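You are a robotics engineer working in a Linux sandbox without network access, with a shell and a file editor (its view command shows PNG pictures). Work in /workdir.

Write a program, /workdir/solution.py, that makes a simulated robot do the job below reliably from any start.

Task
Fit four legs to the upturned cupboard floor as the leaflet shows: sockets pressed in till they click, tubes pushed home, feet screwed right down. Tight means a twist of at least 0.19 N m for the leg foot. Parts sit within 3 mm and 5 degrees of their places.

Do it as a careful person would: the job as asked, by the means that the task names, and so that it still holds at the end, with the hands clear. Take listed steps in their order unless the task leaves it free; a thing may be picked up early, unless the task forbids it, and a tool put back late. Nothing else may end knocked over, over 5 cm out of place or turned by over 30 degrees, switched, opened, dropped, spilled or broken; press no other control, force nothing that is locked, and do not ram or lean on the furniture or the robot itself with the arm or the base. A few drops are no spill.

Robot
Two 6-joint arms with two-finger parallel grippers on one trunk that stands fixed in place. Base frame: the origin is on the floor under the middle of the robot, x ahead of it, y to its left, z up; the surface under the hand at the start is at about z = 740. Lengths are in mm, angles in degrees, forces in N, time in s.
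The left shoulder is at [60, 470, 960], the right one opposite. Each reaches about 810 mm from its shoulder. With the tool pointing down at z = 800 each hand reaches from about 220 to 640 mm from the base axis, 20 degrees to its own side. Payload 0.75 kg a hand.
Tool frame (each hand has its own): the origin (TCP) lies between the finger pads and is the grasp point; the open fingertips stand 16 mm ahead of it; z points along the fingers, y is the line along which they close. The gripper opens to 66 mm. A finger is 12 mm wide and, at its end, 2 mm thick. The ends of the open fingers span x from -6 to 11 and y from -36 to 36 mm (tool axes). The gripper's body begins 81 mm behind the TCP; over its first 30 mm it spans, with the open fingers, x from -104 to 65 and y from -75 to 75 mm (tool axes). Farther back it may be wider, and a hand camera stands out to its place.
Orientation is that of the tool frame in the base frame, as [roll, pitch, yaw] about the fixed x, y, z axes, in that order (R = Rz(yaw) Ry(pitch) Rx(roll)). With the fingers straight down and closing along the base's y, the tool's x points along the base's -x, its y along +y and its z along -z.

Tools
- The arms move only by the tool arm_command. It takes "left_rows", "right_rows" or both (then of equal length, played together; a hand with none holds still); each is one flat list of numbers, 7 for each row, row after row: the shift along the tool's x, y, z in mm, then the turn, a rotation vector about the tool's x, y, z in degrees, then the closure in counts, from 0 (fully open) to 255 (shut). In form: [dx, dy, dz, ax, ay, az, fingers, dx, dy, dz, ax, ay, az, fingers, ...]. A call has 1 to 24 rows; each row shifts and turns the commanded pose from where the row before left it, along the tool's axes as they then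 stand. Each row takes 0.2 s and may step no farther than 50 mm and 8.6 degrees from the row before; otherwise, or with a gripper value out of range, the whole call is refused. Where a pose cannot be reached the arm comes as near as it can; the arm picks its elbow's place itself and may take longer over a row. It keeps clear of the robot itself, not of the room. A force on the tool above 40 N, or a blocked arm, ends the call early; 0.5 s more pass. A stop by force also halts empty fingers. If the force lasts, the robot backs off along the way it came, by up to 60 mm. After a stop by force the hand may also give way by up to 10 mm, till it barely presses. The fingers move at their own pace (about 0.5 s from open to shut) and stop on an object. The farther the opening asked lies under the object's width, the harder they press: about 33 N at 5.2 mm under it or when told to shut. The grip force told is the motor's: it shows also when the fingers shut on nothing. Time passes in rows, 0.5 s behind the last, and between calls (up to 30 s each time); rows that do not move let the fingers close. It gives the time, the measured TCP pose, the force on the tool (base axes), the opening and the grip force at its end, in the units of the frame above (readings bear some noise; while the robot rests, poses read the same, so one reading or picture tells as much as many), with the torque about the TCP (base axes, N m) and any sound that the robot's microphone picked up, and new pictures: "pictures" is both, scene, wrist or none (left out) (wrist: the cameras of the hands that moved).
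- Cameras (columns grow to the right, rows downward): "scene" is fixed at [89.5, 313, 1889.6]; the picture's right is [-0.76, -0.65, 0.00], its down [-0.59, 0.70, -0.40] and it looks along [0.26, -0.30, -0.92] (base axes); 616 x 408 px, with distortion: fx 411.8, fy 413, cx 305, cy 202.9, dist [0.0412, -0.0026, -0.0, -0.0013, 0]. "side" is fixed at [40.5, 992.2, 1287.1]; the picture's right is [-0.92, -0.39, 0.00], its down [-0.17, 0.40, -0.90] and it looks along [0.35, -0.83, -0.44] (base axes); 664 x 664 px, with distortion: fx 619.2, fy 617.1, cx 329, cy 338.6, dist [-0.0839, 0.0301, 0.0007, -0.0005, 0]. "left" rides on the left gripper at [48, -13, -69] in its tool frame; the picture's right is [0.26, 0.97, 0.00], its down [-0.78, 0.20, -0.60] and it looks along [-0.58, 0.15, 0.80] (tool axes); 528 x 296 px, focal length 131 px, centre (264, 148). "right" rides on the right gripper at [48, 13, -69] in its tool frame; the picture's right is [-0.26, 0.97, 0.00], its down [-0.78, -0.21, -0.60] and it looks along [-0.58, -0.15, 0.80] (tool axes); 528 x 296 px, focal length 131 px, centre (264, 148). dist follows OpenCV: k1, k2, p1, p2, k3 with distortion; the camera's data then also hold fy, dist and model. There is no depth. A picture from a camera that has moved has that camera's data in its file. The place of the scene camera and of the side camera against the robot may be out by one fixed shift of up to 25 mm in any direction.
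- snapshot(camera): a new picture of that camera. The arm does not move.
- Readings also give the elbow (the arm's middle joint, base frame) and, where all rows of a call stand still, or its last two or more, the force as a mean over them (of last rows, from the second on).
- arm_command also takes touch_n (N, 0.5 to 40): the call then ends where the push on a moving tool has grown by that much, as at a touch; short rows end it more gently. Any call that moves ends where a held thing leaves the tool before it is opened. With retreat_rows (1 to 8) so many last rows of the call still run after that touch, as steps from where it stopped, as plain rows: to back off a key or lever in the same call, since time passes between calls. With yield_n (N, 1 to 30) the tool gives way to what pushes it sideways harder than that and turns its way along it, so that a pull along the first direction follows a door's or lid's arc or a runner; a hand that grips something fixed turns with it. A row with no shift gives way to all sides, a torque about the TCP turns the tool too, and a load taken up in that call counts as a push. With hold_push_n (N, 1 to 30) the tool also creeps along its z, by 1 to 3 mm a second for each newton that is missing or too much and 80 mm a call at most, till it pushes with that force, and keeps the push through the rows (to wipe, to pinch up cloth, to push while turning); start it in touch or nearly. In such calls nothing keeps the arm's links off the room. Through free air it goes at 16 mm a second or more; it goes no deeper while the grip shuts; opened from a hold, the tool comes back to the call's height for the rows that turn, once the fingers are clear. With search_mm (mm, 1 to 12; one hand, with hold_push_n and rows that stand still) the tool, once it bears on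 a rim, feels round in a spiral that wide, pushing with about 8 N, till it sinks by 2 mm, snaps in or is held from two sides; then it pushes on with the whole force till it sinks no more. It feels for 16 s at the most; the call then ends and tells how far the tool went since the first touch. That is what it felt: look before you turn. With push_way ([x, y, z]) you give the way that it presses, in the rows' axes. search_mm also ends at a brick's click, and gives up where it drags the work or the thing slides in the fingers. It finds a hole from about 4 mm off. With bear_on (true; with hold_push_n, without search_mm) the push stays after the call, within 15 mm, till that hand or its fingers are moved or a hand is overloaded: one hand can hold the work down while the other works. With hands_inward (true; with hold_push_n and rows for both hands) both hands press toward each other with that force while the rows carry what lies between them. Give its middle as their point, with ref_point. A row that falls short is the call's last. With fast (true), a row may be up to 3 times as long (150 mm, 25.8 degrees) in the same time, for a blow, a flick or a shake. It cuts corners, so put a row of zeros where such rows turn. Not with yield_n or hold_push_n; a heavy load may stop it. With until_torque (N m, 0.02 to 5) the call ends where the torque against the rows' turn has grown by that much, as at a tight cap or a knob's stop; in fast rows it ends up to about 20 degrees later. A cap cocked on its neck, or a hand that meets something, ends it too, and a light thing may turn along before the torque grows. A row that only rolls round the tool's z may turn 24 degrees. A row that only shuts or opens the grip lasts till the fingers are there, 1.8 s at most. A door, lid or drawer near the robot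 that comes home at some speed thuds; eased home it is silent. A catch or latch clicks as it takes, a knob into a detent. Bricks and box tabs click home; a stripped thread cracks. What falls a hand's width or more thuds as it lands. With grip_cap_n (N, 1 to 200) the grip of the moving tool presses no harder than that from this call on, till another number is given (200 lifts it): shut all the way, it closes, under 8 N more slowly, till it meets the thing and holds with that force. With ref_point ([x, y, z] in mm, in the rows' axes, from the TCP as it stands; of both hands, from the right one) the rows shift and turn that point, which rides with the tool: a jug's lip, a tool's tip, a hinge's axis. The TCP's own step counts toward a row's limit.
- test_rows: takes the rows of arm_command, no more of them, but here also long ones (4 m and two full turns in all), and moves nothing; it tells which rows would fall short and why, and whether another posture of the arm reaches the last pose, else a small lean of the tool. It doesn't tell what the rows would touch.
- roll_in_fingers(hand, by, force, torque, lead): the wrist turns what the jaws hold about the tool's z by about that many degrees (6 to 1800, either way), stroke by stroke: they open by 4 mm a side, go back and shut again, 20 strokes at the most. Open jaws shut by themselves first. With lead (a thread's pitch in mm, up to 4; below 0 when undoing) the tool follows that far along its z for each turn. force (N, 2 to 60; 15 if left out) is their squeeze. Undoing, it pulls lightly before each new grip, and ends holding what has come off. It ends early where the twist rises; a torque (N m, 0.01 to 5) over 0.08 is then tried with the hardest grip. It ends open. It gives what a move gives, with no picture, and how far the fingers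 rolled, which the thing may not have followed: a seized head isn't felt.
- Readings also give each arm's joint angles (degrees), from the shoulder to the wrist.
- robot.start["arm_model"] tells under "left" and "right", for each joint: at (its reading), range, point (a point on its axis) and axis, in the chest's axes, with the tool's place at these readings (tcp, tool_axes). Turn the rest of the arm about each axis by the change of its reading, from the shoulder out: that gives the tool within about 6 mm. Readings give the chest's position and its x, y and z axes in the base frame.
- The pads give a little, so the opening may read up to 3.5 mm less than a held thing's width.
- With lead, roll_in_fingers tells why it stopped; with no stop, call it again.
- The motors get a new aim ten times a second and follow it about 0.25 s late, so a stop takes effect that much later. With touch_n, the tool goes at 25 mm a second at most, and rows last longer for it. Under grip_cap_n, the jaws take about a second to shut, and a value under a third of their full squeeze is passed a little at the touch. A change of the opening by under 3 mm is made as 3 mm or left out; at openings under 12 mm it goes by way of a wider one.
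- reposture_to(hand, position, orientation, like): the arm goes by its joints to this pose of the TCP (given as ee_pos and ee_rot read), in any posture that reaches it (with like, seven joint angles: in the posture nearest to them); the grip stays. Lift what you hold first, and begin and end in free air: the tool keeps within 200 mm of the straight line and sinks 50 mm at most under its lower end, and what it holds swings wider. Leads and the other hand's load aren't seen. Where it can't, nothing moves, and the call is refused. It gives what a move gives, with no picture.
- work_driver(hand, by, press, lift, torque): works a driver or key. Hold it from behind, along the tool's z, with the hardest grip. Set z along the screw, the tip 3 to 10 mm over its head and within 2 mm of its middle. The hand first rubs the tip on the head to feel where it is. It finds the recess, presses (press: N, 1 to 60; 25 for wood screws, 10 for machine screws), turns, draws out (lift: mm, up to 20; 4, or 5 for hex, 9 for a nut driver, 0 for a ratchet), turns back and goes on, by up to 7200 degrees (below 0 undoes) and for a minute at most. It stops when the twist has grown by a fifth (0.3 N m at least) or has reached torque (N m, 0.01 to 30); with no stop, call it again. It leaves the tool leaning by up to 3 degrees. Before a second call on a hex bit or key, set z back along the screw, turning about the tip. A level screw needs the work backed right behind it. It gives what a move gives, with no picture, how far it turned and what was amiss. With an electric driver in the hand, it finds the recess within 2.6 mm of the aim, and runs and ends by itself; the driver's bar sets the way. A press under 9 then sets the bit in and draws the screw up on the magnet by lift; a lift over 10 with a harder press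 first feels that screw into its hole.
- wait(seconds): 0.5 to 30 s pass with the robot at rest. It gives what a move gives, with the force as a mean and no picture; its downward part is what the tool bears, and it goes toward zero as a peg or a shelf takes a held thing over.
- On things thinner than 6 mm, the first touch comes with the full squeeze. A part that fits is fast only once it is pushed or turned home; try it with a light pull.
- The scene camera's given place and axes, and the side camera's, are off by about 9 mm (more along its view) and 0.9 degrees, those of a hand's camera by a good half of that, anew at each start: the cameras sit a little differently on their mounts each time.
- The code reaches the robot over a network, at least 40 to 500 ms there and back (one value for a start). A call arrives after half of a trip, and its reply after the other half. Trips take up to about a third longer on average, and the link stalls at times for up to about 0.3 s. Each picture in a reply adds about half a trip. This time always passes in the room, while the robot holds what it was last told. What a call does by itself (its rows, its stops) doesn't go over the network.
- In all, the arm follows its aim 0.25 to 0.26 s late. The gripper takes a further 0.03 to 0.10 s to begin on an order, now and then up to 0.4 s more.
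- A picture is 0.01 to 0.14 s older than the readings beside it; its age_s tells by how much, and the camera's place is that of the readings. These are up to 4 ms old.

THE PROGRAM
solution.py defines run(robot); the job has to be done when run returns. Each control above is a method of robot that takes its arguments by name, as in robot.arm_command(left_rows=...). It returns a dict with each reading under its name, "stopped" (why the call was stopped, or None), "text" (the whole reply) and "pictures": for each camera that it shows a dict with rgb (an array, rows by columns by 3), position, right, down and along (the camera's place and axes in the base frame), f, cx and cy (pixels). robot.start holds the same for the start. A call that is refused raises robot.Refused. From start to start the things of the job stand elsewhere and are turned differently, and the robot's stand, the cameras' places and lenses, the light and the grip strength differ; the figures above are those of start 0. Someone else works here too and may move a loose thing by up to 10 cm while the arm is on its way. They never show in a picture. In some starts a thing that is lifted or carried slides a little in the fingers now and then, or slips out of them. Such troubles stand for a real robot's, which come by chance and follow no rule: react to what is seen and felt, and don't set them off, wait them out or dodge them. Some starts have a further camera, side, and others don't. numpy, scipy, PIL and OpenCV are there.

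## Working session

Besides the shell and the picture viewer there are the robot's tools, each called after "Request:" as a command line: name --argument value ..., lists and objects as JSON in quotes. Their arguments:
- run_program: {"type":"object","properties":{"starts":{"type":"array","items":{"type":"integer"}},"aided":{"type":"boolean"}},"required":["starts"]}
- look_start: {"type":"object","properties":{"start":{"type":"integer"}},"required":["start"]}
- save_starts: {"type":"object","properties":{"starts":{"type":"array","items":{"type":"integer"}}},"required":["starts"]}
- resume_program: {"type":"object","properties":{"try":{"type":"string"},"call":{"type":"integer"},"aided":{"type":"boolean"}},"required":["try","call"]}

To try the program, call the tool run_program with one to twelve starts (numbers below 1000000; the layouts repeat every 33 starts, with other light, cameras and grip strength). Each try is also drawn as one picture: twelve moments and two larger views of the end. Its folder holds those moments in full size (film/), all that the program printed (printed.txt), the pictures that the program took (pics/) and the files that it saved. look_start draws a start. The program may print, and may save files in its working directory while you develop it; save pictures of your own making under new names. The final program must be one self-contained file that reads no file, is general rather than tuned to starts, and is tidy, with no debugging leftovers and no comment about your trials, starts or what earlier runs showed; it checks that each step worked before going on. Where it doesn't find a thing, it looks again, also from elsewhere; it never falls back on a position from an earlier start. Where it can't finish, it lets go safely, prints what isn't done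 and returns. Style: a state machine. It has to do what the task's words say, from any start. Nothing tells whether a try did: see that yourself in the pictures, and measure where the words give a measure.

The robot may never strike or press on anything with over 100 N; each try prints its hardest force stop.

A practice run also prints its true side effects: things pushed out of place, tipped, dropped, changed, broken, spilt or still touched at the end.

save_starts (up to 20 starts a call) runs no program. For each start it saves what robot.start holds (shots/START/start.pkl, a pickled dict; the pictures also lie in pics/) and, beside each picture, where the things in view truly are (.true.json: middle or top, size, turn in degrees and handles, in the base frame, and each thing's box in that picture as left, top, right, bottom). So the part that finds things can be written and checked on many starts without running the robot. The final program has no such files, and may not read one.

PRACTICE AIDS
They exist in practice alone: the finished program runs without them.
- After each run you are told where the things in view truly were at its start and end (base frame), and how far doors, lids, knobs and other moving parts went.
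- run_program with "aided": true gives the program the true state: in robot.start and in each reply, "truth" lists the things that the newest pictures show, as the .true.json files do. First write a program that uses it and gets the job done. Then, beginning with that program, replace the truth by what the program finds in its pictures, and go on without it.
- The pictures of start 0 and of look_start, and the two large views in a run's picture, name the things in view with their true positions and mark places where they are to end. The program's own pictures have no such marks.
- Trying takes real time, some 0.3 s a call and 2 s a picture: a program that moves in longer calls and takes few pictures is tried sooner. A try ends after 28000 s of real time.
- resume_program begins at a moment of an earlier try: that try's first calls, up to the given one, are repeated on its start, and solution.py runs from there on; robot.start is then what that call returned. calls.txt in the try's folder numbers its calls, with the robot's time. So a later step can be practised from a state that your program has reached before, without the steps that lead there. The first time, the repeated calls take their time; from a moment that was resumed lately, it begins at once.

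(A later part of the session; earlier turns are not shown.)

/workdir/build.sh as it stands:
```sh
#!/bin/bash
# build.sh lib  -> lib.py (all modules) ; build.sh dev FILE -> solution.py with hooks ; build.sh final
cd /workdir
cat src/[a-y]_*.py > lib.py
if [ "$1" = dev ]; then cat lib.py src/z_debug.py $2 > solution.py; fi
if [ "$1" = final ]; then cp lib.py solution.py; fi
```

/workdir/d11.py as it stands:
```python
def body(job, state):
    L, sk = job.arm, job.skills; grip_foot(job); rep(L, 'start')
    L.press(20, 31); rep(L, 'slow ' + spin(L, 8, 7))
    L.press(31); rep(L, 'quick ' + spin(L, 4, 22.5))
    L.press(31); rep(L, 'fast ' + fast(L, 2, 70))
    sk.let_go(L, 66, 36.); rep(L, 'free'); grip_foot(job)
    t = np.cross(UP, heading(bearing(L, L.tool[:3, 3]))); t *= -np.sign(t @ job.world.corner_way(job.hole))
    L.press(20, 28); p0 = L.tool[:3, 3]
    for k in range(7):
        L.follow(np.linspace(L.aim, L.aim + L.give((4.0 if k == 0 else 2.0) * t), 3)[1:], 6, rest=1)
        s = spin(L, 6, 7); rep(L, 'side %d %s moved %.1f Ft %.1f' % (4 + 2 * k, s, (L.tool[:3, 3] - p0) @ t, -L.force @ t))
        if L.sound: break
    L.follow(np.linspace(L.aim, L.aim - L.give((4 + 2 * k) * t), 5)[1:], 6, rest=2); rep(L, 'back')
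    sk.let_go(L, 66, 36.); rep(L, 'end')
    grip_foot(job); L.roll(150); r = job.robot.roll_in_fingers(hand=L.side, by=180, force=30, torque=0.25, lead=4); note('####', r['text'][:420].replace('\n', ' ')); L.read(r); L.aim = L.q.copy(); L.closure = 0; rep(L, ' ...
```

```bash
cd /workdir; cat src/j_job.py; cat src/z_debug.py; cat d1.py
```

```text
# ---------------------------------------------------------------------------------------------
# The state machine
# ---------------------------------------------------------------------------------------------

MOST_STEPS = 260
MOST_TROUBLES = 24


class State(enum.Enum):
    PREPARE = enum.auto()
    SURVEY = enum.auto()
    CHOOSE = enum.auto()
    SLIDE = enum.auto()
    PICK = enum.auto()
    SET_DOWN = enum.auto()
    FIT = enum.auto()
    SCREW = enum.auto()
    TIGHTEN = enum.auto()
    RECOVER = enum.auto()
    FINISH = enum.auto()
    DONE = enum.auto()


class Job:
    """Each state is a method that does one step and gives the next state."""

    def __init__(self, robot):
        self.robot = robot
        self.arms = [Arm(robot, "left"), Arm(robot, "right")]
        self.world = self.skills = self.planner = self.home = None
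        self.grasp = self.hole = self.target = self.panel_goal = None
        self.troubles, self.levelled = [], []
        self.steps = self.surveys = self.slides = 0
        # A picture that shows nothing of use can make a fit fail with one of the last two.
        self.setbacks = (Trouble, robot.Refused, ValueError, cv2.error)

    def run(self, state=State.PREPARE):
        while state is not State.DONE:
            state = self.step(state)

    def step(self, state):
        """Runs one state; whatever goes wrong in it leads to RECOVER."""
        handlers = {State.PREPARE: self.prepare, State.SURVEY: self.survey, State.CHOOSE: self.choose,
                    State.SLIDE: self.slide, State.PICK: self.pick, State.SET_DOWN: self.set_down,
                    State.FIT: self.fit, State.SCREW: self.screw, State.TIGHTEN: self.tighten,
                    State.RECOVER: self.recover, State.FINISH: self.finish}
        self.steps += 1
        if self.steps > MOST_STEPS or len(self.troubles) > MOST_TROUBLES:
            state = State.FINISH
        try:
            return handlers[state]()
        except self.setbacks as trouble:
            self.troubles.append(trouble)
            if self.world:
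                self.world.mishaps.append(self.arm.tool)
            return State.RECOVER

    def take_over(self, arm):
        """Readies an arm for a step; the other one is parked."""
        if arm is not self.arm:
            park(self.arm, self.planner)
            self.arm = arm
        arm.anchor()

    def prepare(self):
        """Finds the panel, calibrates both arms on it and maps the table."""
        for arm in self.arms:
            arm.anchor()
            park(arm)
        picture = self.robot.snapshot(camera="scene")["pictures"]["scene"]
        scene = View(picture, camera_pose(picture))
        fit = find_panel(scene)
        if fit.share < 0.5:
            raise Trouble("the panel is not in sight")
        panel, spread = levelled(fit.frame), (25, 25, 2)
        for arm in self.arms:
            shots = calibration_shots(arm, panel)
            park(arm)
            arm.calibration, panel, agreeing = calibrate(arm.calibration, shots, panel, spread)
            if agreeing < 6:
                raise Trouble(f"the {arm.side} arm's pictures of the panel do not agree")
            spread = (2, 2, 0.3)
        scene.camera = panel @ inverse(fit.frame) @ scene.camera
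        self.home, self.world = panel, map_table(scene, panel)
        self.world.loose = find_parts([scene], self.world, panel[:3, 3], 750.0)
        self.skills = Skills(self.world)
        self.planner = self.skills.planner
        return State.SURVEY

    def survey(self):
        """Looks over the whole table with both hands."""
        views = []
        for arm in sorted(self.arms, key=lambda a: a is not self.arm):
            self.take_over(arm)
            if arm not in self.levelled:
                self.skills.feel_height(arm)
                self.levelled.append(arm)
            views += self.skills.sweep(arm, self.surveys)
        self.surveys += 1
        self.world.loose = find_parts(views, self.world, self.world.panel[:3, 3], 750.0)
        return State.CHOOSE

    def places(self, panel):
        """The holes that are next in turn, each with an arm that reaches it on a panel in this pose."""
        tasks = self.world.tasks()
        return [(hole, arm) for kind, hole in tasks for arm in self.arms
                if kind == tasks[0][0] and workable(self.world, panel, hole, kind, arm)]

    def choose(self):
        """Decides on the next step."""
        world, tasks = self.world, self.world.tasks()
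        if not tasks:
            self.panel_goal = self.home
            return State.SLIDE if np.linalg.norm((world.panel - self.home)[:3, 3]) > 28 else State.FINISH
        kind, places = tasks[0][0], self.places(world.panel)
        for hole, arm in sorted(places, key=lambda place: distance_from(place[1], world.hole(place[0]))):
            if kind in world.legs[hole]:
                self.take_over(arm)
                self.hole = hole
                return State.TIGHTEN if hole in world.seated else State.SCREW
        holes = {hole for k, hole in tasks if k == kind}
        if holes != {hole for hole, _ in places}:
            self.panel_goal = best_panel_pose(world, self.home, tasks, self.arms)
            then = {hole for hole, _ in self.places(self.panel_goal)}
            if (then == holes and self.slides < 5) or (then and not places):
                return State.SLIDE
        if not places:
            raise Trouble("the panel cannot be brought within reach")
        return self.choose_part(kind, places)

    def choose_part(self, kind, places):
        """Plans a grasp that takes a part to one of the places, or else a move that prepares one."""
        world = self.world
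        parts = [upright_if_nearly(part) for part in world.loose if part.kind == kind]
        if not parts:
            raise Trouble(f"no loose {kind} is in sight")
        workers = [arm for arm in self.arms if any(arm is worker for _, worker in places)]
        direct = [(grasp.cost + np.linalg.norm(part.centre - world.hole(hole)) / 200, grasp, hole)
                  for part in parts for grasp in self.planner.grasps(part, workers, [0])
                  for hole, arm in places if arm is grasp.arm]
        for _, grasp, hole in sorted(direct, key=lambda option: option[0]):
            if self.planner.without(grasp.part).fitting(grasp.arm, grasp.held, hole, grasp.width + 12) is not None:
                self.grasp, self.hole, self.target = grasp, hole, None
                return State.PICK
        clearings = (self.planner.making_room(world.hole(hole), self.arms, but=grasp.part) for _, grasp, hole in direct)
        parts.sort(key=lambda part: min(distance_from(arm, part.centre) for arm in self.arms)
                   + 150 * self.planner.failures_at(part))
        plan = next(filter(None, clearings), None) or self.planner.bringing(parts, workers, self.arms)
        if plan is None:
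            self.take_over(min(self.arms, key=lambda arm: distance_from(arm, parts[0].centre)))
            self.skills.look_around(self.arm, parts[0].centre)
            raise Trouble(f"no {kind} can be reached")
        self.grasp, self.target = plan
        return State.PICK

    def slide(self):
        """Clears the panel's way, part by part, and then slides the panel."""
        world, goal = self.world, self.panel_goal
        swept = [footprint(pose(goal[:3, :3], place)) for place in np.linspace(world.panel[:3, 3], goal[:3, 3], 6)]
        for part in world.loose:
            low = part.points() * (1, 1, 0) + UP * (TABLE_Z + 5)
            in_the_way = min(box.distance(low).min() for box in swept[1:]) < 9
            if in_the_way and (plan := self.planner.clearing(part, self.arms, on_panel=False, keep_clear=swept)):
                self.grasp, self.target = plan
                return State.PICK
        self.skills.locate_panel(self.arm)
        pushes = [push for arm in self.arms if (push := self.planner.pushing(arm, goal))]
        if not pushes:
            raise Trouble("no posture for sliding the panel")
        push = min(pushes, key=lambda option: option.cost + (option.arm is not self.arm))
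        self.take_over(push.arm)
        self.slides += 1
        self.skills.slide_panel(push)
        return State.CHOOSE

    def pick(self):
        self.take_over(self.grasp.arm)
        if not self.skills.pick(self.grasp):
            self.world.mishaps.append(self.grasp.tool)
            return State.SURVEY if self.world.missing() else State.CHOOSE
        return State.FIT if self.target is None else State.SET_DOWN

    def set_down(self):
        self.skills.set_down(self.arm, self.target, self.grasp.opening)
        return State.CHOOSE

    def fit(self):
        self.skills.fit(self.arm, self.hole)
        self.slides = 0
        return State.CHOOSE

    def screw(self):
        self.skills.screw(self.arm, self.hole)
        return State.CHOOSE

    def tighten(self):
        self.skills.tighten(self.arm, self.hole)
        if self.hole not in self.world.tight and self.world.strokes[self.hole] >= MOST_STROKES:
            print(f"Not sure: the foot of leg {self.hole + 1} may not be tight")
            self.world.tight.add(self.hole)
        return State.CHOOSE

    def recover(self):
        """Backs the hand off, finds the panel and the parts again, and puts down what the hand holds."""
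        if self.world is None:
            return State.PREPARE
        arm, world, place = self.arm, self.world, self.arm.tool[:3, 3]
        self.skills.get_clear(arm)
        self.skills.locate_panel(arm)
        if arm.held:
            held = replace(self.grasp, part=arm.load, tool=arm.tool, pitch=angle_between(arm.held.axis, -UP))
            plan = self.planner.least_tilted([held], [arm])
            self.target = plan[1] if plan else self.grasp.part
            return State.SET_DOWN
        if world.missing() and self.grasp and self.target is None and self.grasp.part.kind not in world.legs[self.hole]:
            self.skills.see_fallen(arm, self.hole, self.grasp.part.kind)
        if not any(map(world.on_seat, world.loose)):
            self.skills.look_around(arm, place)
        return State.SURVEY if world.missing() else State.CHOOSE

    def finish(self):
        """Lets go, parks the arms and tells what is not done."""
        for arm in self.arms if self.world else ():
            with contextlib.suppress(*self.setbacks):
                if arm.held:
                    self.skills.put_down(arm, FULL_OPENING)
            with contextlib.suppress(*self.setbacks):
                park(arm, self.planner)
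        tasks = self.world.tasks() if self.world else [(kind, hole) for kind in KINDS for hole in range(len(HOLES))]
        if tasks:
            print("Not done:", ", ".join(f"{kind} of leg {hole + 1}" for kind, hole in tasks))
            print("Last trouble:", self.troubles[-1] if self.troubles else "too many steps")
        return State.DONE


def run(robot):
    Job(robot).run()


# ======================= development hooks (never part of the final file) =======================
import copy, inspect, os, pickle, time, traceback
np.set_printoptions(precision=1, suppress=True, linewidth=220, floatmode='fixed')
class DEV:
    fits = []
    calls = 0; t = 0; log = None; looks = []; job = None; truth = None; stop = None; cpu = 0; halt_on_trouble = False; most = 99
def note(*a):
    print(*a, file=DEV.log, flush=True)
def _things(r):
    T = r.get('truth')
    return None if not T else T if isinstance(T, list) else T['things']
def _fmt(t): return '%s(%.0f,%.0f,%.1f t%d y%.0f)' % (t['name'].split()[-1][:4], *t['centre'][:2], np.mean(t['foot_top_z']) if t['tilt'] < 2 else t['centre'][2], t['tilt'], t['yaw'])
def _p(p): return '%s(%.1f,%.1f,%.1f t%.1f)' % (p.kind[:4], *p.centre, p.tilt)
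class Spy:
    def __init__(s, robot): s._r = robot; s.start = robot.start; s.Refused = robot.Refused
    def __getattr__(s, name):
        f = getattr(s._r, name)
        def g(**k):
            r = f(**k); DEV.calls += 1; DEV.t = r.get('time', DEV.t); DEV.truth = _things(r) or DEV.truth; return r
        return g
_read = Arm.read
def _dbg_read(self, r):
    _read(self, r)
    if not hasattr(self, 'aim') or DEV.log is None: return
    names = [f.function for f in inspect.stack(0)[1:9]]
    names = [n for n in names if n not in ('send', 'follow', 'step', 'run', '_dbg_step', 'wrapped', '_dbg_look', '<genexpr>', '<listcomp>', 'picture')][:2]
    T = self.tool
    note('%4d %6.1f %s %-26s P %6.1f %6.1f %5.1f z %5.1f %5.1f q6 %4.0f F %5.1f %5.1f %5.1f M %5.2f e %s g %.1f' % (DEV.calls, DEV.t, self.side[0], '<'.join(names)[:26], *T[:3, 3], *np.degrees(T[:2, 2]), self.q[5], *self.force, r[self.side + '_moment'][2], self.aim - self.q, self.opening), r.get('heard', ''), r.get('stopped') or '')
    if r.get('pictures') and _things(r):
        note('       TRUE', ' '.join(_fmt(t) for t in _things(r) if 'panel' in t['name'] or np.linalg.norm((np.array(t['centre']) - T[:3, 3] - 30 * T[:3, 2])[:2]) < 60))
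Arm.read = _dbg_read
_look = Arm.look
def _dbg_look(self):
    v = _look(self); w = DEV.job.world
    DEV.looks.append(dict(call=DEV.calls, side=self.side, q=self.q.copy(), opening=self.opening, held=self.held and (self.held.kind, self.held.frame), truth=DEV.truth,
        cal=self.calibration.values.copy(), panel=w.panel.copy(), loose=[(p.kind, p.frame) for p in w.loose], legs=copy.deepcopy(w.legs), tag=inspect.stack(0)[1].function))
    return v
Arm.look = _dbg_look
def _wrap(owner, name, show):
    f = getattr(owner, name) if owner else globals()[name]
    def wrapped(*a, **k):
        t0 = time.process_time(); r = f(*a, **k); note('       %s %.1fs' % (name, time.process_time() - t0), show(r, *a)); return r
    setattr(owner, name, wrapped) if owner else globals().__setitem__(name, wrapped)
_wrap(None, 'find_parts', lambda r, *a: ' '.join(_p(p) for p in r))
_wrap(None, 'calibrate', lambda r, *a: (r[0].values, r[1][:3, 3], round(yaw_of(r[1]), 2), r[2]))
_wrap(Skills, 'see_panel', lambda r, s, *a: None if r is None else (r[:3, 3], to_rotvec(r[:3, :3])))
_wrap(Skills, 'see_load', lambda r, s, arm, v: (arm.held.centre, np.degrees(arm.held.axis[:2]), _p(arm.load), 'share %.2f' % DEV.fit.share))
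_wrap(Arm, 'twist', lambda r, *a: r)
_wrap(Calibration, 'raised', lambda r, c, h: round(h, 2))
_wrap(Skills, 'see_foot', lambda r, *a: _p(r))
_wrap(Skills, 'see_seat', lambda r, s, v, h, l: (r, s.world.hole(h)[:2], max((f.found, round(f.share, 2)) for f in DEV.fits[-7:])))
_ap = align_part
def align_part(*a, **k):
    DEV.fit = f = _ap(*a, **k); DEV.fits = DEV.fits[-9:] + [f]
    if inspect.stack(0)[1].function in ('pick',): note('       align_part', _p(Part(a[1].kind, f.frame)), f.found, '%.2f' % f.share)
    return f
def _state_of(job):
    import io
    class P(pickle.Pickler):
        def persistent_id(s, o): return 'robot' if isinstance(o, Spy) else 'Trouble' if isinstance(o, type) and o.__name__ in ('Refused', 'error') else o.__name__ if isinstance(o, type) and o.__name__ in globals() and o.__module__ == Job.__module__ else None
    b = io.BytesIO(); P(b).dump(job); return b.getvalue()
def _job_from(data, robot):
    import io
    class U(pickle.Unpickler):
        def persistent_load(s, i): return robot if i == 'robot' else globals()[i]
    return U(io.BytesIO(data)).load()
_step = Job.step
def _dbg_step(self, state):
    if state.name == 'RECOVER' and len(self.troubles) > DEV.most: return State.DONE
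    DEV.states.append((DEV.calls, state.name, _state_of(self))); n = len(self.troubles)
    g = self.grasp
    note('=== %s call %d t %.0f' % (state.name, DEV.calls, DEV.t), ('%s %s pitch %d open %d -> %s' % (g.arm.side, _p(g.part), g.pitch, g.opening, _p(self.target) if self.target else 'hole %s' % self.hole)) if state.name == 'PICK' else (self.panel_goal[:2, 3], self.world.panel[:2, 3]) if state.name == 'SLIDE' else '')
    nxt = _step(self, state)
    if len(self.troubles) > n:
        if not isinstance(self.troubles[-1], Trouble): note(''.join(traceback.format_exception(self.troubles[-1]))); self.troubles[-1] = Trouble('EXC ' + repr(self.troubles[-1]))
        note('!!! TROUBLE', self.troubles[-1]); print('t%d #%d %s: %s' % (DEV.t, DEV.calls, state.name, str(self.troubles[-1])[:90]))
        if DEV.halt_on_trouble: return State.DONE
    if DEV.stop and DEV.stop(self, nxt): return State.DONE
    return nxt
Job.step = _dbg_step
def dev_run(robot, body=None):
    DEV.log = open('log.txt', 'w'); DEV.states = []; robot = Spy(robot); state = State.PREPARE
    try:
        if robot.start['time'] > 0:
            src, call = RESUME[:2]
            for c, name, data in pickle.load(open('/workdir/runs/%s/dev.pkl' % src, 'rb'))['states']:
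                if c == call and name != 'START' and (len(RESUME) < 3 or name == RESUME[2]): job, state = _job_from(data, robot), State[name]
            DEV.calls = call; DEV.t = robot.start['time']
        else: job = Job(robot)
        job.setbacks = (Trouble, robot.Refused, ValueError, cv2.error)
        DEV.job = job; DEV.states.append((DEV.calls, 'START', _state_of(job)))
        body(job, state) if body else job.run(state)
        T = _things(robot.snapshot(camera='scene'))
        if T: note('FINAL', ' '.join(_fmt(t) for t in T))
        print('end t%d calls %d legs %s' % (DEV.t, DEV.calls, [len(l) for l in job.world.legs] if job.world else None))
    except Exception:
        note(traceback.format_exc()); print(traceback.format_exc()[-500:])
    finally:
        pickle.dump(dict(states=DEV.states, looks=DEV.looks), open('dev.pkl', 'wb'))
def run(robot): dev_run(robot)
DEV.most = 6
```

```bash
cd /workdir; sed -i "/fast(L, 2, 70)/d" d11.py; cat dx.py d11.py > d9.py; ./build.sh dev d9.py; grep "####" runs/051_start104/log.txt; ls runs | tail -5
```

```text
#### start: rel 252 tube -126 sock -121 q6 -157 z 891.9 F 3,-3,5 M 0.01 tilt 0 
#### slow 0.06/0.59: rel 246 tube -175 sock -122 q6 -101 z 890.3 F -2,1,32 M 0.04 tilt 0 
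#### quick 0.16/0.91: rel 245 tube 96 sock -122 q6 -11 z 890.6 F -1,0,32 M -0.01 tilt 1 
048_start126
048_start130
049_start104
050_start104
051_start104
```

Request:
resume_program --try "049_start104" --call 860 --aided true

```text
start 104: the program ran to its end; ended at 1962 s after 88 calls; force stops 0; side effects: none; picture: runs/052_start104/film.png
truly, at the start (base frame, mm): leg tube middle [337.0, -255.0, 800.0], turned 101.0 degrees; leg tube middle [475.0, -230.0, 800.0], turned -90.0 degrees; leg tube middle [705.0, -318.0, 800.0], turned 33.0 degrees; leg tube middle [640.0, -303.0, 800.0], turned 10.0 degrees; leg socket middle [387.0, 345.0, 763.0], turned -90.0 degrees; leg foot middle [525.0, 518.0, 760.0], turned -54.0 degrees; leg socket middle [475.0, 345.0, 763.0], turned -90.0 degrees; leg foot middle [396.0, 450.0, 760.0], turned -14.0 degrees; leg socket middle [563.0, 345.0, 763.0], turned -90.0 degrees; leg foot middle [406.0, -387.0, 760.0], turned 60.0 degrees; leg socket middle [711.0, 384.0, 761.0], turned 73.0 degrees; leg foot middle [627.0, -386.0, 760.0], turned 167.0 degrees; cupboard floor panel middle [510.0, 59.0, 758.0], turned -90.0 degrees
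truly, at the end (base frame, mm): leg tube middle [313.0, -98.0, 823.0], turned 168.0 degrees; leg tube middle [483.0, -101.0, 823.0], turned 15.0 degrees; leg tube middle [316.0, 190.0, 824.0], turned -127.0 degrees; leg tube middle [489.0, 188.0, 823.0], turned -37.0 degrees; leg socket middle [483.0, -102.0, 765.0], turned 173.0 degrees; leg foot middle [525.0, 518.0, 760.0], turned -54.0 degrees; leg socket middle [489.0, 188.0, 765.0], turned 150.0 degrees; leg foot middle [313.0, 190.0, 879.0], turned 102.0 degrees; leg socket middle [318.0, 191.0, 767.0], turned -157.0 degrees; leg foot middle [313.0, -98.0, 878.0], turned 170.0 degrees; leg socket middle [313.0, -98.0, 765.0], turned 69.0 degrees; leg foot middle [627.0, -386.0, 760.0], turned 167.0 degrees; cupboard floor panel middle [401.0, 34.0, 758.0], turned -91.0 degrees
end t1960 calls 948 legs [3, 3, 2, 2]
```

```bash
cd /workdir; grep "####" runs/052_start104/log.txt; tail -5 runs/052_start104/log.txt | cut -c1-400
```

```text
#### start: rel 252 tube -125 sock -121 q6 -157 z 892.6 F 0,-1,3 M 0.01 tilt 0 
#### slow 0.02/0.43: rel 246 tube -175 sock -122 q6 -101 z 891.5 F -1,0,29 M -0.03 tilt 0 
#### quick 0.11/0.91: rel 245 tube 96 sock -122 q6 -12 z 891.2 F 2,-4,31 M 0.01 tilt 0 
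#### free: rel 245 tube 96 sock -122 q6 -12 z 929.7 F 0,0,-5 M -0.11 tilt 0 
#### side 4 0.07/0.62 moved -0.7 Ft 2.4: rel 245 tube 54 sock -122 q6 -114 z 891.2 F -0,3,24 M -0.05 tilt 1 
#### side 6 0.06/0.39 moved 1.4 Ft 4.1: rel 244 tube 13 sock -122 q6 -72 z 890.8 F 3,2,26 M -0.06 tilt 2 
#### side 8 0.25/0.93 moved 3.2 Ft 4.4: rel 239 tube -24 sock -123 q6 -31 z 890.6 F 3,4,30 M -0.04 tilt 4 
#### side 10 0.11/0.67 moved 6.3 Ft 5.9: rel 238 tube -64 sock -124 q6 12 z 888.3 F 6,1,26 M -0.05 tilt 5 
#### side 12 0.10/0.73 moved 11.7 Ft 3.9: rel 235 tube -102 sock -124 q6 53 z 885.9 F 5,1,20 M -0.03 tilt 6 
#### side 14 0.38/1.08 moved 17.8 Ft 4.8: rel 228 tube -136 sock -130 q6 96 z 884.9 F 6,1,22 M 0.04 tilt 8 
#### side 16 0.27/0.76 moved 21.4 Ft 3.8: rel 229 tube -176 sock -157 q6 138 z 881.5 F 2,4,16 M 0.09 tilt 10 
#### back: rel 228 tube -175 sock -156 q6 138 z 881.5 F -1,-6,13 M -0.15 tilt 7 
#### end: rel 229 tube -176 sock -156 q6 138 z 919.1 F -1,-0,-5 M 0.05 tilt 4 
#### time: 1959.5 left_ee_pos: [308.4, 187.4, 877.2] left_ee_rot: [175.5, 1.4, -38.5] left_wrist_force: [-0.1, 0.9, 4.6] left_moment: [0.07, 0.12, 0.14] left_finger_gap: 47.7 left_gripper_force: 33.0 left_joint angles: [46.2, 13.2, 0.0, 109.5, 5.5, 58.2, -175.2] left_elbow: [147.1, 378.8, 1238.9] right_ee_pos: [69.7, -216.7, 1061.3] right_ee_rot: [-179.7, 0.4, -92.0] right_wrist_force: [-0.6, 0.3, 0.2] right_moment: [-0.0
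#### rif: rel 229 tube -127 sock -157 q6 175 z 874.6 F 1,0,3 M -0.01 tilt 2 
 946 1959.5 l body<dev_run               P  323.0  198.5 874.5 z   0.2   1.4 q6  175 F  -0.1   0.9   4.6 M  0.14 e [   1.2   -3.5    0.3   -1.4    1.6 -182.0] g 47.7  the arm has no room for the strokes
 947 1960.8 l rep<body                   P  322.7  197.8 874.6 z   0.4   1.5 q6  175 F   0.6   0.1   3.2 M -0.01 e [ 0.2  0.0  0.0 -0.1  0.1 -0.1] g 65.7  
       TRUE tube(316,190,824.0 t2 y-127) foot(313,190,879.0 t2 y102) sock(318,191,767.0 t2 y-157) pane(401,34,758.0 t0 y-91)
#### rif: rel 229 tube -127 sock -157 q6 175 z 874.6 F 1,0,3 M -0.01 tilt 2 
FINAL tube(313,-98,823.0 t0 y168) tube(483,-101,823.0 t0 y15) tube(316,190,824.0 t2 y-127) tube(489,188,823.0 t0 y-37) sock(483,-102,765.5 t0 y173) foot(525,518,760.5 t0 y-54) sock(489,188,765.5 t0 y150) foot(313,190,879.0 t2 y102) sock(318,191,767.0 t2 y-157) foot(313,-98,878.5 t0 y170) sock(313,-98,765.5 t0 y69) foot(627,-386,760.5 t0 y167) pane(401,34,758.0 t0 y-91)
```

```bash
cd /workdir; cat t58.py; cat src/b_kinematics.py; cat src/h_planning.py
```

```text
import glob, re, numpy as np, collections
allv = collections.defaultdict(list)
for f in sorted(glob.glob('runs/04[1259]_start*/log.txt')):
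    d = collections.defaultdict(list); k = 0
    for l in open(f):
        m = re.match(r' *\d+ +[\d.]+ ([lr]) (\S+) .* F +(\S+) +(\S+) +(\S+) M +(\S+) e \[(.*)\]', l)
        if l.startswith('==='): k = 0
        if m:
            name = m.group(2)
            if name.startswith('twist'): k += 1
            if name in ('roll<over_foot', 'roll<screw', 'roll<tighten', 'press<tighten', 'press<screw', 'twist<tighten'):
                name += str(k) if name.endswith('tighten') else ''
                v = (float(m.group(6)), float(m.group(7).split()[5]), float(m.group(5))); d[m.group(1), name].append(v); allv[name].append(v)
    if '049' in f or '042_start5' in f:
        print(f[5:16], ' | '.join(s + ' ' + ' '.join('%.2f' % np.mean(d[s, n], 0)[0] for n in ('roll<over_foot', 'roll<screw', 'press<tighten0', 'roll<tighten0', 'press<tighten1', 'roll<tighten1') if d[s, n]) for s in 'lr'))
for n, v in allv.items(): print(n, len(v), np.mean(v, 0).round(2), np.std(v, 0).round(2))


# ---------------------------------------------------------------------------------------------
# Arm kinematics and the shape of the hand
# ---------------------------------------------------------------------------------------------

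UPPER_ARM, FOREARM, WRIST_TO_TCP = 305.85, 300.0, 199.72
ELBOW_OFFSET = 11.27
FULL_OPENING = 66.0
FINGERTIP_Z = 15.5


def forward(shoulder, q):
    """The tool's pose at these joint angles."""
    plane = rot_z(q[0])
    forearm = plane @ rot_y(q[1] + q[2])
    tool = forearm @ rot_z(q[3]) @ rot_y(q[4]) @ rot_z(q[5])
    elbow = shoulder + plane @ rot_y(q[1] + ELBOW_OFFSET)[:, 2] * UPPER_ARM
    return pose(tool, elbow + forearm[:, 2] * FOREARM + tool[:, 2] * WRIST_TO_TCP)


def backward(shoulder, tool):
    """The joint angles for a tool pose, elbow up; a pose out of reach gives a straight arm."""
    wrist = tool[:3, 3] - tool[:3, 2] * WRIST_TO_TCP - shoulder
    swing = np.degrees(np.arctan2(wrist[1], wrist[0]))
    cosine = (wrist @ wrist - UPPER_ARM ** 2 - FOREARM ** 2) / (2 * UPPER_ARM * FOREARM)
    bend = np.arccos(np.clip(cosine, -1, 1))
    lift = np.degrees(np.arctan2(np.hypot(wrist[0], wrist[1]), wrist[2])
                      - np.arctan2(FOREARM * np.sin(bend), UPPER_ARM + FOREARM * np.cos(bend)))
    bend = np.degrees(bend)
    rest = (rot_z(swing) @ rot_y(lift + bend)).T @ tool[:3, :3]
    hand = np.degrees([np.arctan2(rest[1, 2], rest[0, 2]), np.arccos(np.clip(rest[2, 2], -1, 1)),
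                       np.arctan2(rest[2, 1], -rest[2, 0])])
    return np.array([swing, lift - ELBOW_OFFSET, bend + ELBOW_OFFSET, *hand])


def joint_torques(shoulder, q, force):
    """The joint torques (N m) with which the tool exerts a force."""
    here = forward(shoulder, q)[:3, 3]
    moved = np.array([forward(shoulder, q + step)[:3, 3] for step in np.eye(6) * 0.01])
    return (moved - here) @ force / np.radians(0.01) / 1000


def tool_down(azimuth, lean=0.0):
    """Fingers down, tips leaning towards the azimuth, the camera on the other side."""
    return rot_z(azimuth) @ rot_y(180.0 - lean)


def finger_corners(opening, side, margin=0.0):
    """The corners of one finger in the tool's frame."""
    inner = opening / 2 - margin
    corners = []
    for z, x_low, x_high, thickness in ((FINGERTIP_Z + margin, -5, 6, 3), (-62, -27, 29, 27)):
        for x in (x_low - margin, x_high + margin):
            corners += [(x, side * y, z) for y in (inner, inner + thickness + 2 * margin)]
    return np.array(corners, float)


RAIL = box_corners((-40, -76, -110), (30, 76, -76))


# ---------------------------------------------------------------------------------------------
# Planning routes, grasps and places
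# ---------------------------------------------------------------------------------------------

HAND_BLOCKS = [((-40, -76, -110), (30, 76, -64)), ((30, -38, -100), (66, 38, -64)), ((-122, -35, -145), (-40, 35, -85))]
LONGEST_SPAN = 598.0

# How low the shoulder joint goes with ease, and at the utmost to fetch a far part.
EASY_DIP, UTMOST_DIP = 68.5, 69.5

# Where along its axis a part is gripped from above, from the side and from below.
GRIP_AT = {"socket": (19.0, 15.0, -5.0), "tube": (45.0, 35.0, -47.0), "foot": (15.5, 15.5, -8.0)}
PITCHES = (0, 15, 30, 38, 45, 50, 55, 62, 70, 80, 90, 100, 120, 125, 140, 150,
           -15, -30, -45, -55, -70, -90, -120, -130, -150)
SPINS = np.arange(0, 360, 15)

# A part that is far off or lies on its side is gripped this much nearer to the fingertips.
SHALLOW = {"socket": 6.0, "tube": 2.0, "foot": 6.0}

# The tilts at which a part can be set down, and for each the pitches of the grasps that then right it further.
TILTS = {"socket": (0, 30, 111, 180), "tube": (0, 90, 180), "foot": (0, 88, 180)}
RIGHTING = {30: (30, 45, -30), 88: (45, 55, -45), 90: (45, 55, -45, -55), 111: (80, -70), 180: (140, -130)}

# How far above its fitted place a part is when it first meets its seat, and how far it then slips in.
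ENTRY = {"socket": 13.0, "tube": 23.0, "foot": 26.0}
FREE_WAY = {"socket": 5.0, "tube": 23.0, "foot": 14.0}

# A push that passes the panel's centre of weight turns it by its length times the miss over this area.
CENTRE_OF_WEIGHT, TURNING_AREA = np.array([0.0, -18.0, 0.0]), 45000.0
PUSH_OPENING, PUSH_DEPTH = 3.0, 10.0
PUSH_LEANS, PUSH_ROLLS = range(0, 43, 6), (0, 25, -25, 60, -60, 100, -100, 150, -150)


@functools.lru_cache(maxsize=None)
def hand_shape(opening):
    """Points on the hand in the tool's frame, each with the distance that it has to keep."""
    points = []
    for side in (-1, 1):
        tip, root = finger_corners(opening, side).reshape(2, 4, 3)
        for share in (0, 0.08, 0.18, 0.3, 0.45, 0.6, 0.8, 1):
            ring = tip + (root - tip) * share
            points += [(*point, 6 * share) for point in [*ring, *(ring[:2] + ring[2:]) / 2]]
    for low, high in HAND_BLOCKS:
        axes = [np.linspace(a, b, int((b - a) / 24) + 2) for a, b in zip(low, high)]
        points += [(*point, 8) for point in itertools.product(*axes)]
    points += [(0, 0, -z, 58) for z in (140, 170, 200, 230)]
    return np.array(points)


def grip_height(kind, pitch):
    return GRIP_AT[kind][(abs(pitch) > 55) + (abs(pitch) > 90)]


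def grip_width(kind, height):
    return 2 * max(radius for radius, low, high in SHAPES[kind] if low <= height <= high)


def reach(arm, tool, dip=EASY_DIP):
    """The joint angles for a tool pose, or None if the arm does not reach it with ease."""
    if np.linalg.norm(tool[:3, 3] - tool[:3, 2] * WRIST_TO_TCP - arm.calibration.shoulder) > LONGEST_SPAN:
        return None
    q = arm.calibration.joints(tool)
    easy = -60 < q[1] < dip and q[2] < 160 and abs(q[3]) < 100 and 14 < q[4] < 120 and abs(q[5]) < 168
    return q if easy else None


def strain(q):
    """A cost for postures with a low shoulder, a stretched elbow, a straight wrist or a far rolled hand."""
    return (3 * max(0, q[1] - EASY_DIP) + max(0, 50 - q[2]) / 6 + max(0, 35 - q[4]) / 6
            + abs(q[3]) / 30 + abs(q[5]) / 60)


def within_reach(arm, tool):
    """The joint angles for the tool pose, drawn towards the shoulder as far as needed."""
    inward = unit((arm.shoulder - tool[:3, 3]) * (1, 1, 0))
    for distance in range(0, 300, 10):
        q = reach(arm, shifted(tool, inward * distance))
        if q is not None:
            return q
    return arm.calibration.joints(tool)


def upright_if_nearly(part):
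    return standing(part.kind, *part.centre) if part.tilt < 8 else part


def backed_off(tool, distance):
    return shifted(tool, -distance * tool[:3, 2])


def bearing(arm, point):
    return np.degrees(np.arctan2(*(point - arm.calibration.shoulder)[1::-1]))


def distance_from(arm, point):
    return np.linalg.norm((point - arm.calibration.shoulder)[..., :2], axis=-1)


def at_mouth(world, hole, kind):
    """A part as it first meets its seat."""
    return standing(kind, *world.hole(hole, FITTED_Z[kind] + ENTRY[kind]))


def camera_side(arm, tool):
    return unit(tool[:3, :2] @ arm.calibration.given_mount[:2, 3] * (1, 1, 0))


def step_aside(arm, tool, kind):
    """How far a part is held from its seat while the camera looks; only a socket would hide it."""
    return -40.0 * (kind == "socket") * camera_side(arm, tool)


def tools_for(held, target):
    """The tool poses, all round its axis, in which the held part is the target."""
    tools = [target.frame @ pose(rot_z(spin)) @ inverse(held.frame) for spin in SPINS]
    return [tool for tool in tools if angle_between(tool[:3, 2], -UP) < 64]


@dataclass
class Grasp:
    """A tool pose at a part, with the width to be gripped and the opening for the approach."""
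    arm: Arm
    part: Part
    tool: np.ndarray
    pitch: float
    width: float
    opening: float
    cost: float

    @property
    def held(self):
        return self.part.moved(inverse(self.tool))


@dataclass
class Push:
    """A tool pose at the panel's edge, the way to push it, and the slope of the fingers' side there."""
    arm: Arm
    tool: np.ndarray
    way: np.ndarray
    slope: float
    cost: float

    @property
    def start(self):
        return shifted(self.tool, -9 * unit(self.way))

    @property
    def end(self):
        return shifted(self.tool, self.way + 3 * unit(self.way))


def against_edge(rotation, edge, ahead):
    """The pose in which the fingers reach below a point of an edge and touch it, and their side's slope."""
    fingers = [finger_corners(PUSH_OPENING, side).reshape(2, 4, 3) for side in (-1, 1)]
    tips, roots = np.concatenate(fingers, 1) @ rotation.T
    sides = unit(roots - tips)
    touching = tips + sides * ((tips[:, 2].min() + PUSH_DEPTH - tips[:, 2]) / sides[:, 2])[:, None]
    first = np.argmax(touching @ ahead)
    return pose(rotation, edge - touching[first]), np.degrees(np.arctan2(sides[first] @ ahead, sides[first, 2]))


class Planner:
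    """Finds postures and routes that keep the hand and its load clear of everything known."""

    def __init__(self, world):
        self.world = world

    def room(self, tools, opening, held=None, but=None):
        """For each tool pose, how far the hand and its load are from touching something."""
        shape = hand_shape(int(round(opening)))
        if held:
            body = np.vstack([np.linspace(*np.split(solid[::2], 2), 5).reshape(-1, 3) for solid in held.solids()])
            shape = np.vstack([shape, np.c_[body, np.full(len(body), 2.0)]])
        tools = np.array(tools)
        points = shape[:, :3] @ tools[:, :3, :3].transpose(0, 2, 1) + tools[:, None, :3, 3]
        gaps = np.minimum(points[..., 2] - TABLE_Z, 90.0)
        for thing in self.world.blocks() + self.world.parts(but):
            corners = np.vstack(thing.solids())
            near = np.all((points > corners.min(0) - 90) & (points < corners.max(0) + 90), axis=-1)
            gaps[near] = np.minimum(gaps[near], thing.distance(points[near]))
        return np.min(gaps - shape[:, 3], axis=1)

    def route(self, arm, goal):
        """Postures that lead to the goal: straight, or by way of places as little higher as needed."""
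        ends = [arm.tool, arm.calibration.tool(goal)]
        end_rooms = self.room(ends, arm.opening, arm.held)

        def margins(postures):
            """The least room on the way beyond what is wanted, which grows away from the ends, and the least room."""
            tools = []
            for a, b in zip([arm.q, *postures], postures):
                tools += map(arm.calibration.tool, np.linspace(a, b, 2 + int(np.abs(b - a) @ (8, 8, 6, 3, 3, 2) / 22)))
            rooms = self.room(tools, arm.opening, arm.held)
            aways = np.linalg.norm(np.array(tools)[:, None, :2, 3] - np.array(ends)[:, :2, 3], axis=-1)
            return np.min(rooms - np.minimum(20.0, np.min(end_rooms - 2.0 + 0.4 * aways, axis=1))), rooms.min()

        best = (*margins([goal]), [goal])
        for lift, inward in itertools.product((0, 30, 60, 100, 140, 180, 230), (0, 90)):
            if best[0] >= 0:
                break
            height = max(end[2, 3] for end in ends) + lift
            ways = [within_reach(arm, shifted(end, UP * (height - end[2, 3]))) for end in ends]
            if inward:
                middle = arm.calibration.tool(np.mean(ways, 0))
                ways.insert(1, within_reach(arm, shifted(middle, -inward * heading(bearing(arm, middle[:3, 3])))))
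            if all(reach(arm, arm.calibration.tool(q)) is not None for q in ways):
                best = max(best, (*margins([*ways, goal]), [*ways, goal]), key=lambda option: option[0])
        if best[1] < min(end_rooms[0], 0.0) - 5.0:
            raise Trouble(f"no free way for the {arm.side} hand")
        return best[2]

    def easiest(self, arm, options, opening, held=None, but=None, extras=None, dip=EASY_DIP):
        """Of some options, each a list of tool poses, the index and cost of the best; None if none will do."""
        postures = [[reach(arm, tool, dip) for tool in tools] for tools in options]
        possible = [k for k, qs in enumerate(postures) if all(q is not None for q in qs)]
        if not possible:
            return None
        rooms = self.room([tool for k in possible for tool in options[k]], opening, held, but)
        rooms = rooms.reshape(len(possible), -1).min(1)
        costs = [(max(map(strain, postures[k])) + max(0, 10 - room) / 2 + self.ill_luck(options[k][0])
                  + (extras[k] if extras else 0), k) for k, room in zip(possible, rooms) if room > 0.5]
        return min(costs)[::-1] if costs else None

    def ill_luck(self, tool):
        """A cost for tool poses like those at which something went wrong."""
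        return 3.0 * sum(np.linalg.norm((tool - mishap)[:3, 3]) < 70 and angle_between(tool[:3, 0], mishap[:3, 0]) < 25
                         for mishap in self.world.mishaps)

    def failures_at(self, part):
        return sum(np.linalg.norm(mishap[:3, 3] - part.centre) < 70 for mishap in self.world.mishaps)

    def grasp(self, arm, part, pitch):
        """The best grasp in which the tool is pitched so much against the part's axis, or None."""
        height = grip_height(part.kind, pitch)
        width = grip_width(part.kind, height)
        tools = [part.frame @ pose(tool_down(spin, pitch), UP * height) for spin in SPINS]
        short = SHALLOW[part.kind] if abs(pitch) > 45 or part.tilt > 60 else 0.0
        tools = [backed_off(tool, short) for tool in tools if angle_between(tool[:3, 2], -UP) < 64]
        options = [[tool, backed_off(tool, 25), backed_off(tool, 55), shifted(tool, UP * 35)] for tool in tools]
        for opening in sorted({min(FULL_OPENING, width + extra) for extra in (20, 12)}, reverse=True):
            best = self.easiest(arm, options, opening, but=part, dip=UTMOST_DIP if short else EASY_DIP)
            if best:
                tool = tools[best[0]]
                cost = best[1] + min(abs(pitch), 180 - abs(pitch)) / 12 + angle_between(tool[:3, 2], -UP) / 20
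                return Grasp(arm, part, tool, pitch, width, opening, cost)
        return None

    def placing(self, arm, held, target, opening, but=None, gap=2.0):
        """The best tool pose in which the held part is the target, or at most a gap above it; or None."""
        tools = tools_for(held, target)
        options = [[shifted(tool, UP * gap), shifted(tool, UP * 28), backed_off(tool, 28)] for tool in tools]
        best = self.easiest(arm, options, opening, but=but)
        return tools[best[0]] if best else None

    def fitting(self, arm, held, hole, opening):
        """The best tool pose at a seat, with the camera towards the corner and room to step aside, or None."""
        tools = tools_for(held, at_mouth(self.world, hole, held.kind))
        rooms = self.room([shifted(tool, UP * 16 + step_aside(arm, tool, held.kind)) for tool in tools], opening, held)
        tools = [tool for tool, room in zip(tools, rooms) if room > 9]
        corner = self.world.corner_way(hole)
        extras = [max(0, angle_between(camera_side(arm, tool), corner) - 15) / 12 for tool in tools]
        best = self.easiest(arm, [[tool, shifted(tool, UP * 24)] for tool in tools], opening, extras=extras)
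        return tools[best[0]] if best else None

    def pushing(self, arm, goal):
        """The best push with the shut fingers on an edge that moves the panel towards the goal, or None."""
        panel = self.world.panel
        wanted = transform(inverse(panel), goal[:3, 3])
        axis = int(abs(wanted[1]) > abs(wanted[0]))
        ahead = np.eye(3)[axis] * np.sign(wanted[axis])
        across, distance = np.cross(UP, ahead), abs(wanted[axis])
        slant = np.clip(wanted @ across / distance, -0.25, 0.25)
        block = footprint(panel)
        depth = abs((block.low if wanted[axis] > 0 else block.high)[axis] - CENTRE_OF_WEIGHT[axis])
        steer = np.clip(np.radians(yaw_of(panel) - yaw_of(goal)) * TURNING_AREA / distance, -60, 60)
        way, outward = panel[:3, :3] @ (ahead + across * slant), -panel[:3, :3] @ ahead
        for miss in range(0, 141, 20):
            pushes = []
            for aside, lean, roll in itertools.product({miss, -miss}, PUSH_LEANS, PUSH_ROLLS):
                edge = transform(panel, CENTRE_OF_WEIGHT - ahead * depth + across * (steer + aside - slant * depth))
                edge[2] = LIP_Z if ahead[1] > 0 else BOARD_Z
                for azimuth in (bearing(arm, edge), np.degrees(np.arctan2(outward[1], outward[0]))):
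                    tool, slope = against_edge(tool_down(azimuth, lean) @ rot_z(roll), edge, -outward)
                    length = min(distance, np.radians(4) * TURNING_AREA / max(miss, 1))
                    push = Push(arm, tool, way * length, slope, miss / 8 + lean / 15)
                    if reach(arm, push.end) is not None:
                        pushes.append(push)
            best = self.easiest(arm, [[push.start, shifted(push.start, UP * 35)] for push in pushes], PUSH_OPENING,
                                extras=[push.cost for push in pushes])
            if best:
                return replace(pushes[best[0]], cost=best[1])
        return None

    def free_spots(self, part, on_panel, keep_clear):
        """Level places with room for a part to stand, and how much room each has; a foot may stand on a rack."""
        world = self.world
        spots = level_grid(pose(), (200, 700), (-700, 700), 20.0).reshape(-1, 3)
        on_board = board_of(world.panel).lies_under(spots, -25) & on_panel
        spots[:, 2] = np.where(on_board, BOARD_Z, TABLE_Z)
        room = np.where(on_board, np.inf, board_of(world.panel).distance(spots + UP * 10))
        for rack in world.racks:
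            room = np.minimum(room, rack.distance(spots + UP * 10))
        for rack in world.racks if part.kind == "foot" else ():
            spots = np.vstack([spots, transform(rack.frame, [(x, 0, 0) for x in range(-120, 121, 20)])])
        room = np.minimum(np.r_[room, np.full(len(spots) - len(room), 40.0)], world.inside_table(spots) - 15.0)
        for thing in [lip_of(world.panel), ROBOT_DECK, *world.leaflets, *world.parts(but=part), *keep_clear]:
            room = np.minimum(room, thing.distance(spots + UP * 10))
        for index in range(len(HOLES)):
            room = np.minimum(room, np.linalg.norm(spots - world.hole(index), axis=1))
        return spots[room > 38], room[room > 38]

    def grasps(self, part, arms, pitches=PITCHES):
        return [grasp for arm in arms for pitch in pitches if (grasp := self.grasp(arm, part, pitch))]

    def places_for(self, grasp, spots, rooms, taker, lean, tilt):
        """Some spots, each with its cost, that both the grasping arm and a taker with a lean can reach."""
        own_lean = abs(abs(grasp.pitch) - tilt)
        spans = [distance_from(arm, spots) - WRIST_TO_TCP * np.sin(np.radians(angle))
                 for arm, angle in ((grasp.arm, own_lean), (taker, lean))]
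        far, near = np.max(spans, 0), np.min(spans, 0)
        costs = (grasp.cost + np.linalg.norm(spots - grasp.part.centre, axis=1) / 150 + np.maximum(0, 90 - rooms) / 12
                 + np.maximum(0, far - 520) / 15 + np.maximum(0, 330 - near) / 20)
        chosen = []
        for k in np.argsort(costs):
            new = all(np.linalg.norm(spots[k] - spot) > (70 if tilt else 25) for _, spot in chosen)
            if far[k] < 574 and own_lean < 60 and new:
                chosen.append((costs[k], spots[k]))
            if len(chosen) == 8:
                break
        return chosen

    def staging(self, grasps, takers, lean=0, tilt=0, on_panel=True, keep_clear=()):
        """One of the grasps, and a place to set its part down where a taker gets it with so much lean."""
        if not grasps:
            return None
        part = grasps[0].part
        spots, rooms = self.free_spots(part, on_panel, keep_clear)
        options = [(cost, grasp, taker, spot) for grasp in grasps for taker in takers
                   for cost, spot in self.places_for(grasp, spots, rooms, taker, lean, tilt)]
        pitches = RIGHTING.get(tilt, (lean,))
        for _, grasp, taker, spot in sorted(options, key=lambda option: option[0]):
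            for turn in (180, 135, -135, 90, -90, 0) if tilt else (0,):
                target = resting(part.kind, tilt, bearing(grasp.arm, spot) + turn, spot)
                if (self.placing(grasp.arm, grasp.held, target, grasp.opening, but=part) is not None
                        and self.without(part).grasps(target, [taker], pitches)):
                    return grasp, target
        return None

    def least_tilted(self, grasps, takers, most=180, **where):
        """The staging that leaves the part least tilted, or None."""
        tilts = [tilt for tilt in TILTS[grasps[0].part.kind] if tilt <= most] if grasps else ()
        return next(filter(None, (self.staging(grasps, takers, tilt=tilt, **where) for tilt in tilts)), None)

    def bringing(self, parts, workers, arms):
        """A grasp and a place that bring one of the parts nearer to being fitted by a worker."""
        options = [self.grasps(part, arms) for part in parts]
        for grasps in options:
            if plan := self.staging(grasps, workers):
                return plan
        for grasps in options:
            reachers = {grasp.arm for grasp in grasps}
            leans = () if reachers & set(workers) else (30, 45)
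            for lean in leans:
                if plan := self.staging(grasps, workers, lean):
                    return plan
            if all(grasp.pitch for grasp in grasps) and (plan := self.staging(grasps, arms)):
                return plan
        for part, grasps in zip(parts, options):
            if part.tilt and (plan := self.least_tilted(grasps, arms, most=part.tilt + 20)):
                return plan
        for part in parts:
            if plan := self.making_room(part.centre, arms, but=part):
                return plan
        return None

    def making_room(self, place, arms, but=None):
        """A grasp and a spot that take away the loose part that is nearest to a place, or None."""
        around = Box(pose(None, place), (-100, -100, -100), (100, 100, 100))
        for part in sorted(self.without(but).world.loose, key=lambda p: np.linalg.norm(p.centre - place)):
            if around.lies_under(part.centre, 25) and (plan := self.clearing(part, arms, keep_clear=[around])):
                return plan
        return None

    def clearing(self, part, arms, **where):
        """A grasp and a place that take a part out of the way."""
        return self.least_tilted(self.grasps(upright_if_nearly(part), arms), arms, **where)

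    def without(self, part):
        others = self.world.parts(but=part)
        return Planner(replace(self.world, loose=[other for other in self.world.loose if other in others]))


# How far from a shoulder each kind of part is fitted, and how far its hole may overhang the table.
WORK_RADIUS = {"socket": 580.0, "tube": 572.0, "foot": 566.0}
OVERHANG = {"socket": 8.0, "tube": 18.0, "foot": 8.0}


def workable(world, panel, hole, kind, arm, margin=0.0):
    """Whether an arm can fit a part of this kind at a hole, with the panel in this pose."""
    place = transform(panel, (*HOLES[hole], 0.0))
    return (220 < distance_from(arm, place) < WORK_RADIUS[kind] - margin
            and world.inside_table(place) + TABLE_TRIM > margin - OVERHANG[kind])


def footprint(panel):
    """The block that the panel with its lip takes up on the table."""
    return Box(panel, lip_of(panel).low, board_of(panel).high)


def merit(world, panel, tasks, arms, margin):
    """Counts the tasks that can be done on a panel in this pose: the next kind foremost, handovers least."""
    total = 0
    for kind in KINDS:
        holes = [hole for k, hole in tasks if k == kind]
        if holes:
            able = np.array([[workable(world, panel, hole, kind, arm, margin) for arm in arms] for hole in holes])
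            parts = [part for part in world.loose if part.kind == kind]
            near = [sum(distance_from(arm, part.centre) < 730 for part in parts) for arm in arms]
            doable = able.any(1).sum()
            total += (110 if kind == tasks[0][0] else 10) * doable + min(doable, np.minimum(able.sum(0), near).sum())
    return total


def best_panel_pose(world, home, tasks, arms):
    """The place between the racks at which the panel serves the tasks (kind, hole) best."""
    deck = [(ROBOT_DECK.high[0] + 28, y, TABLE_Z) for y in range(-300, 301, 50)]
    rim = np.vstack([deck] + [np.linspace(*rack.solids()[0][[k, k + 4]], 12) for rack in world.racks for k in (0, 2)])
    options = [(-np.inf, world.panel)]
    for x, y in itertools.product(np.arange(-175, 60, 5), np.arange(-35, 36, 5)):
        place = transform(home, (x, y, 0))
        way = np.abs(place - world.panel[:3, 3])
        turn = np.clip(yaw_of(home) - yaw_of(world.panel), -way.max() / 20, way.max() / 20)
        panel = pose(rot_z(turn) @ world.panel[:3, :3], place)
        if way.max() > 7 and world.inside_table(place) > 12 and footprint(panel).distance(rim).min() > 10:
            score = merit(world, panel, tasks, arms, 5.0) + 0.015 * merit(world, panel, tasks, arms, 13.0)
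            options.append((score - 0.02 * way[0] - 0.04 * (way[1] + abs(y)), panel))
    return max(options, key=lambda option: option[0])[1]
```

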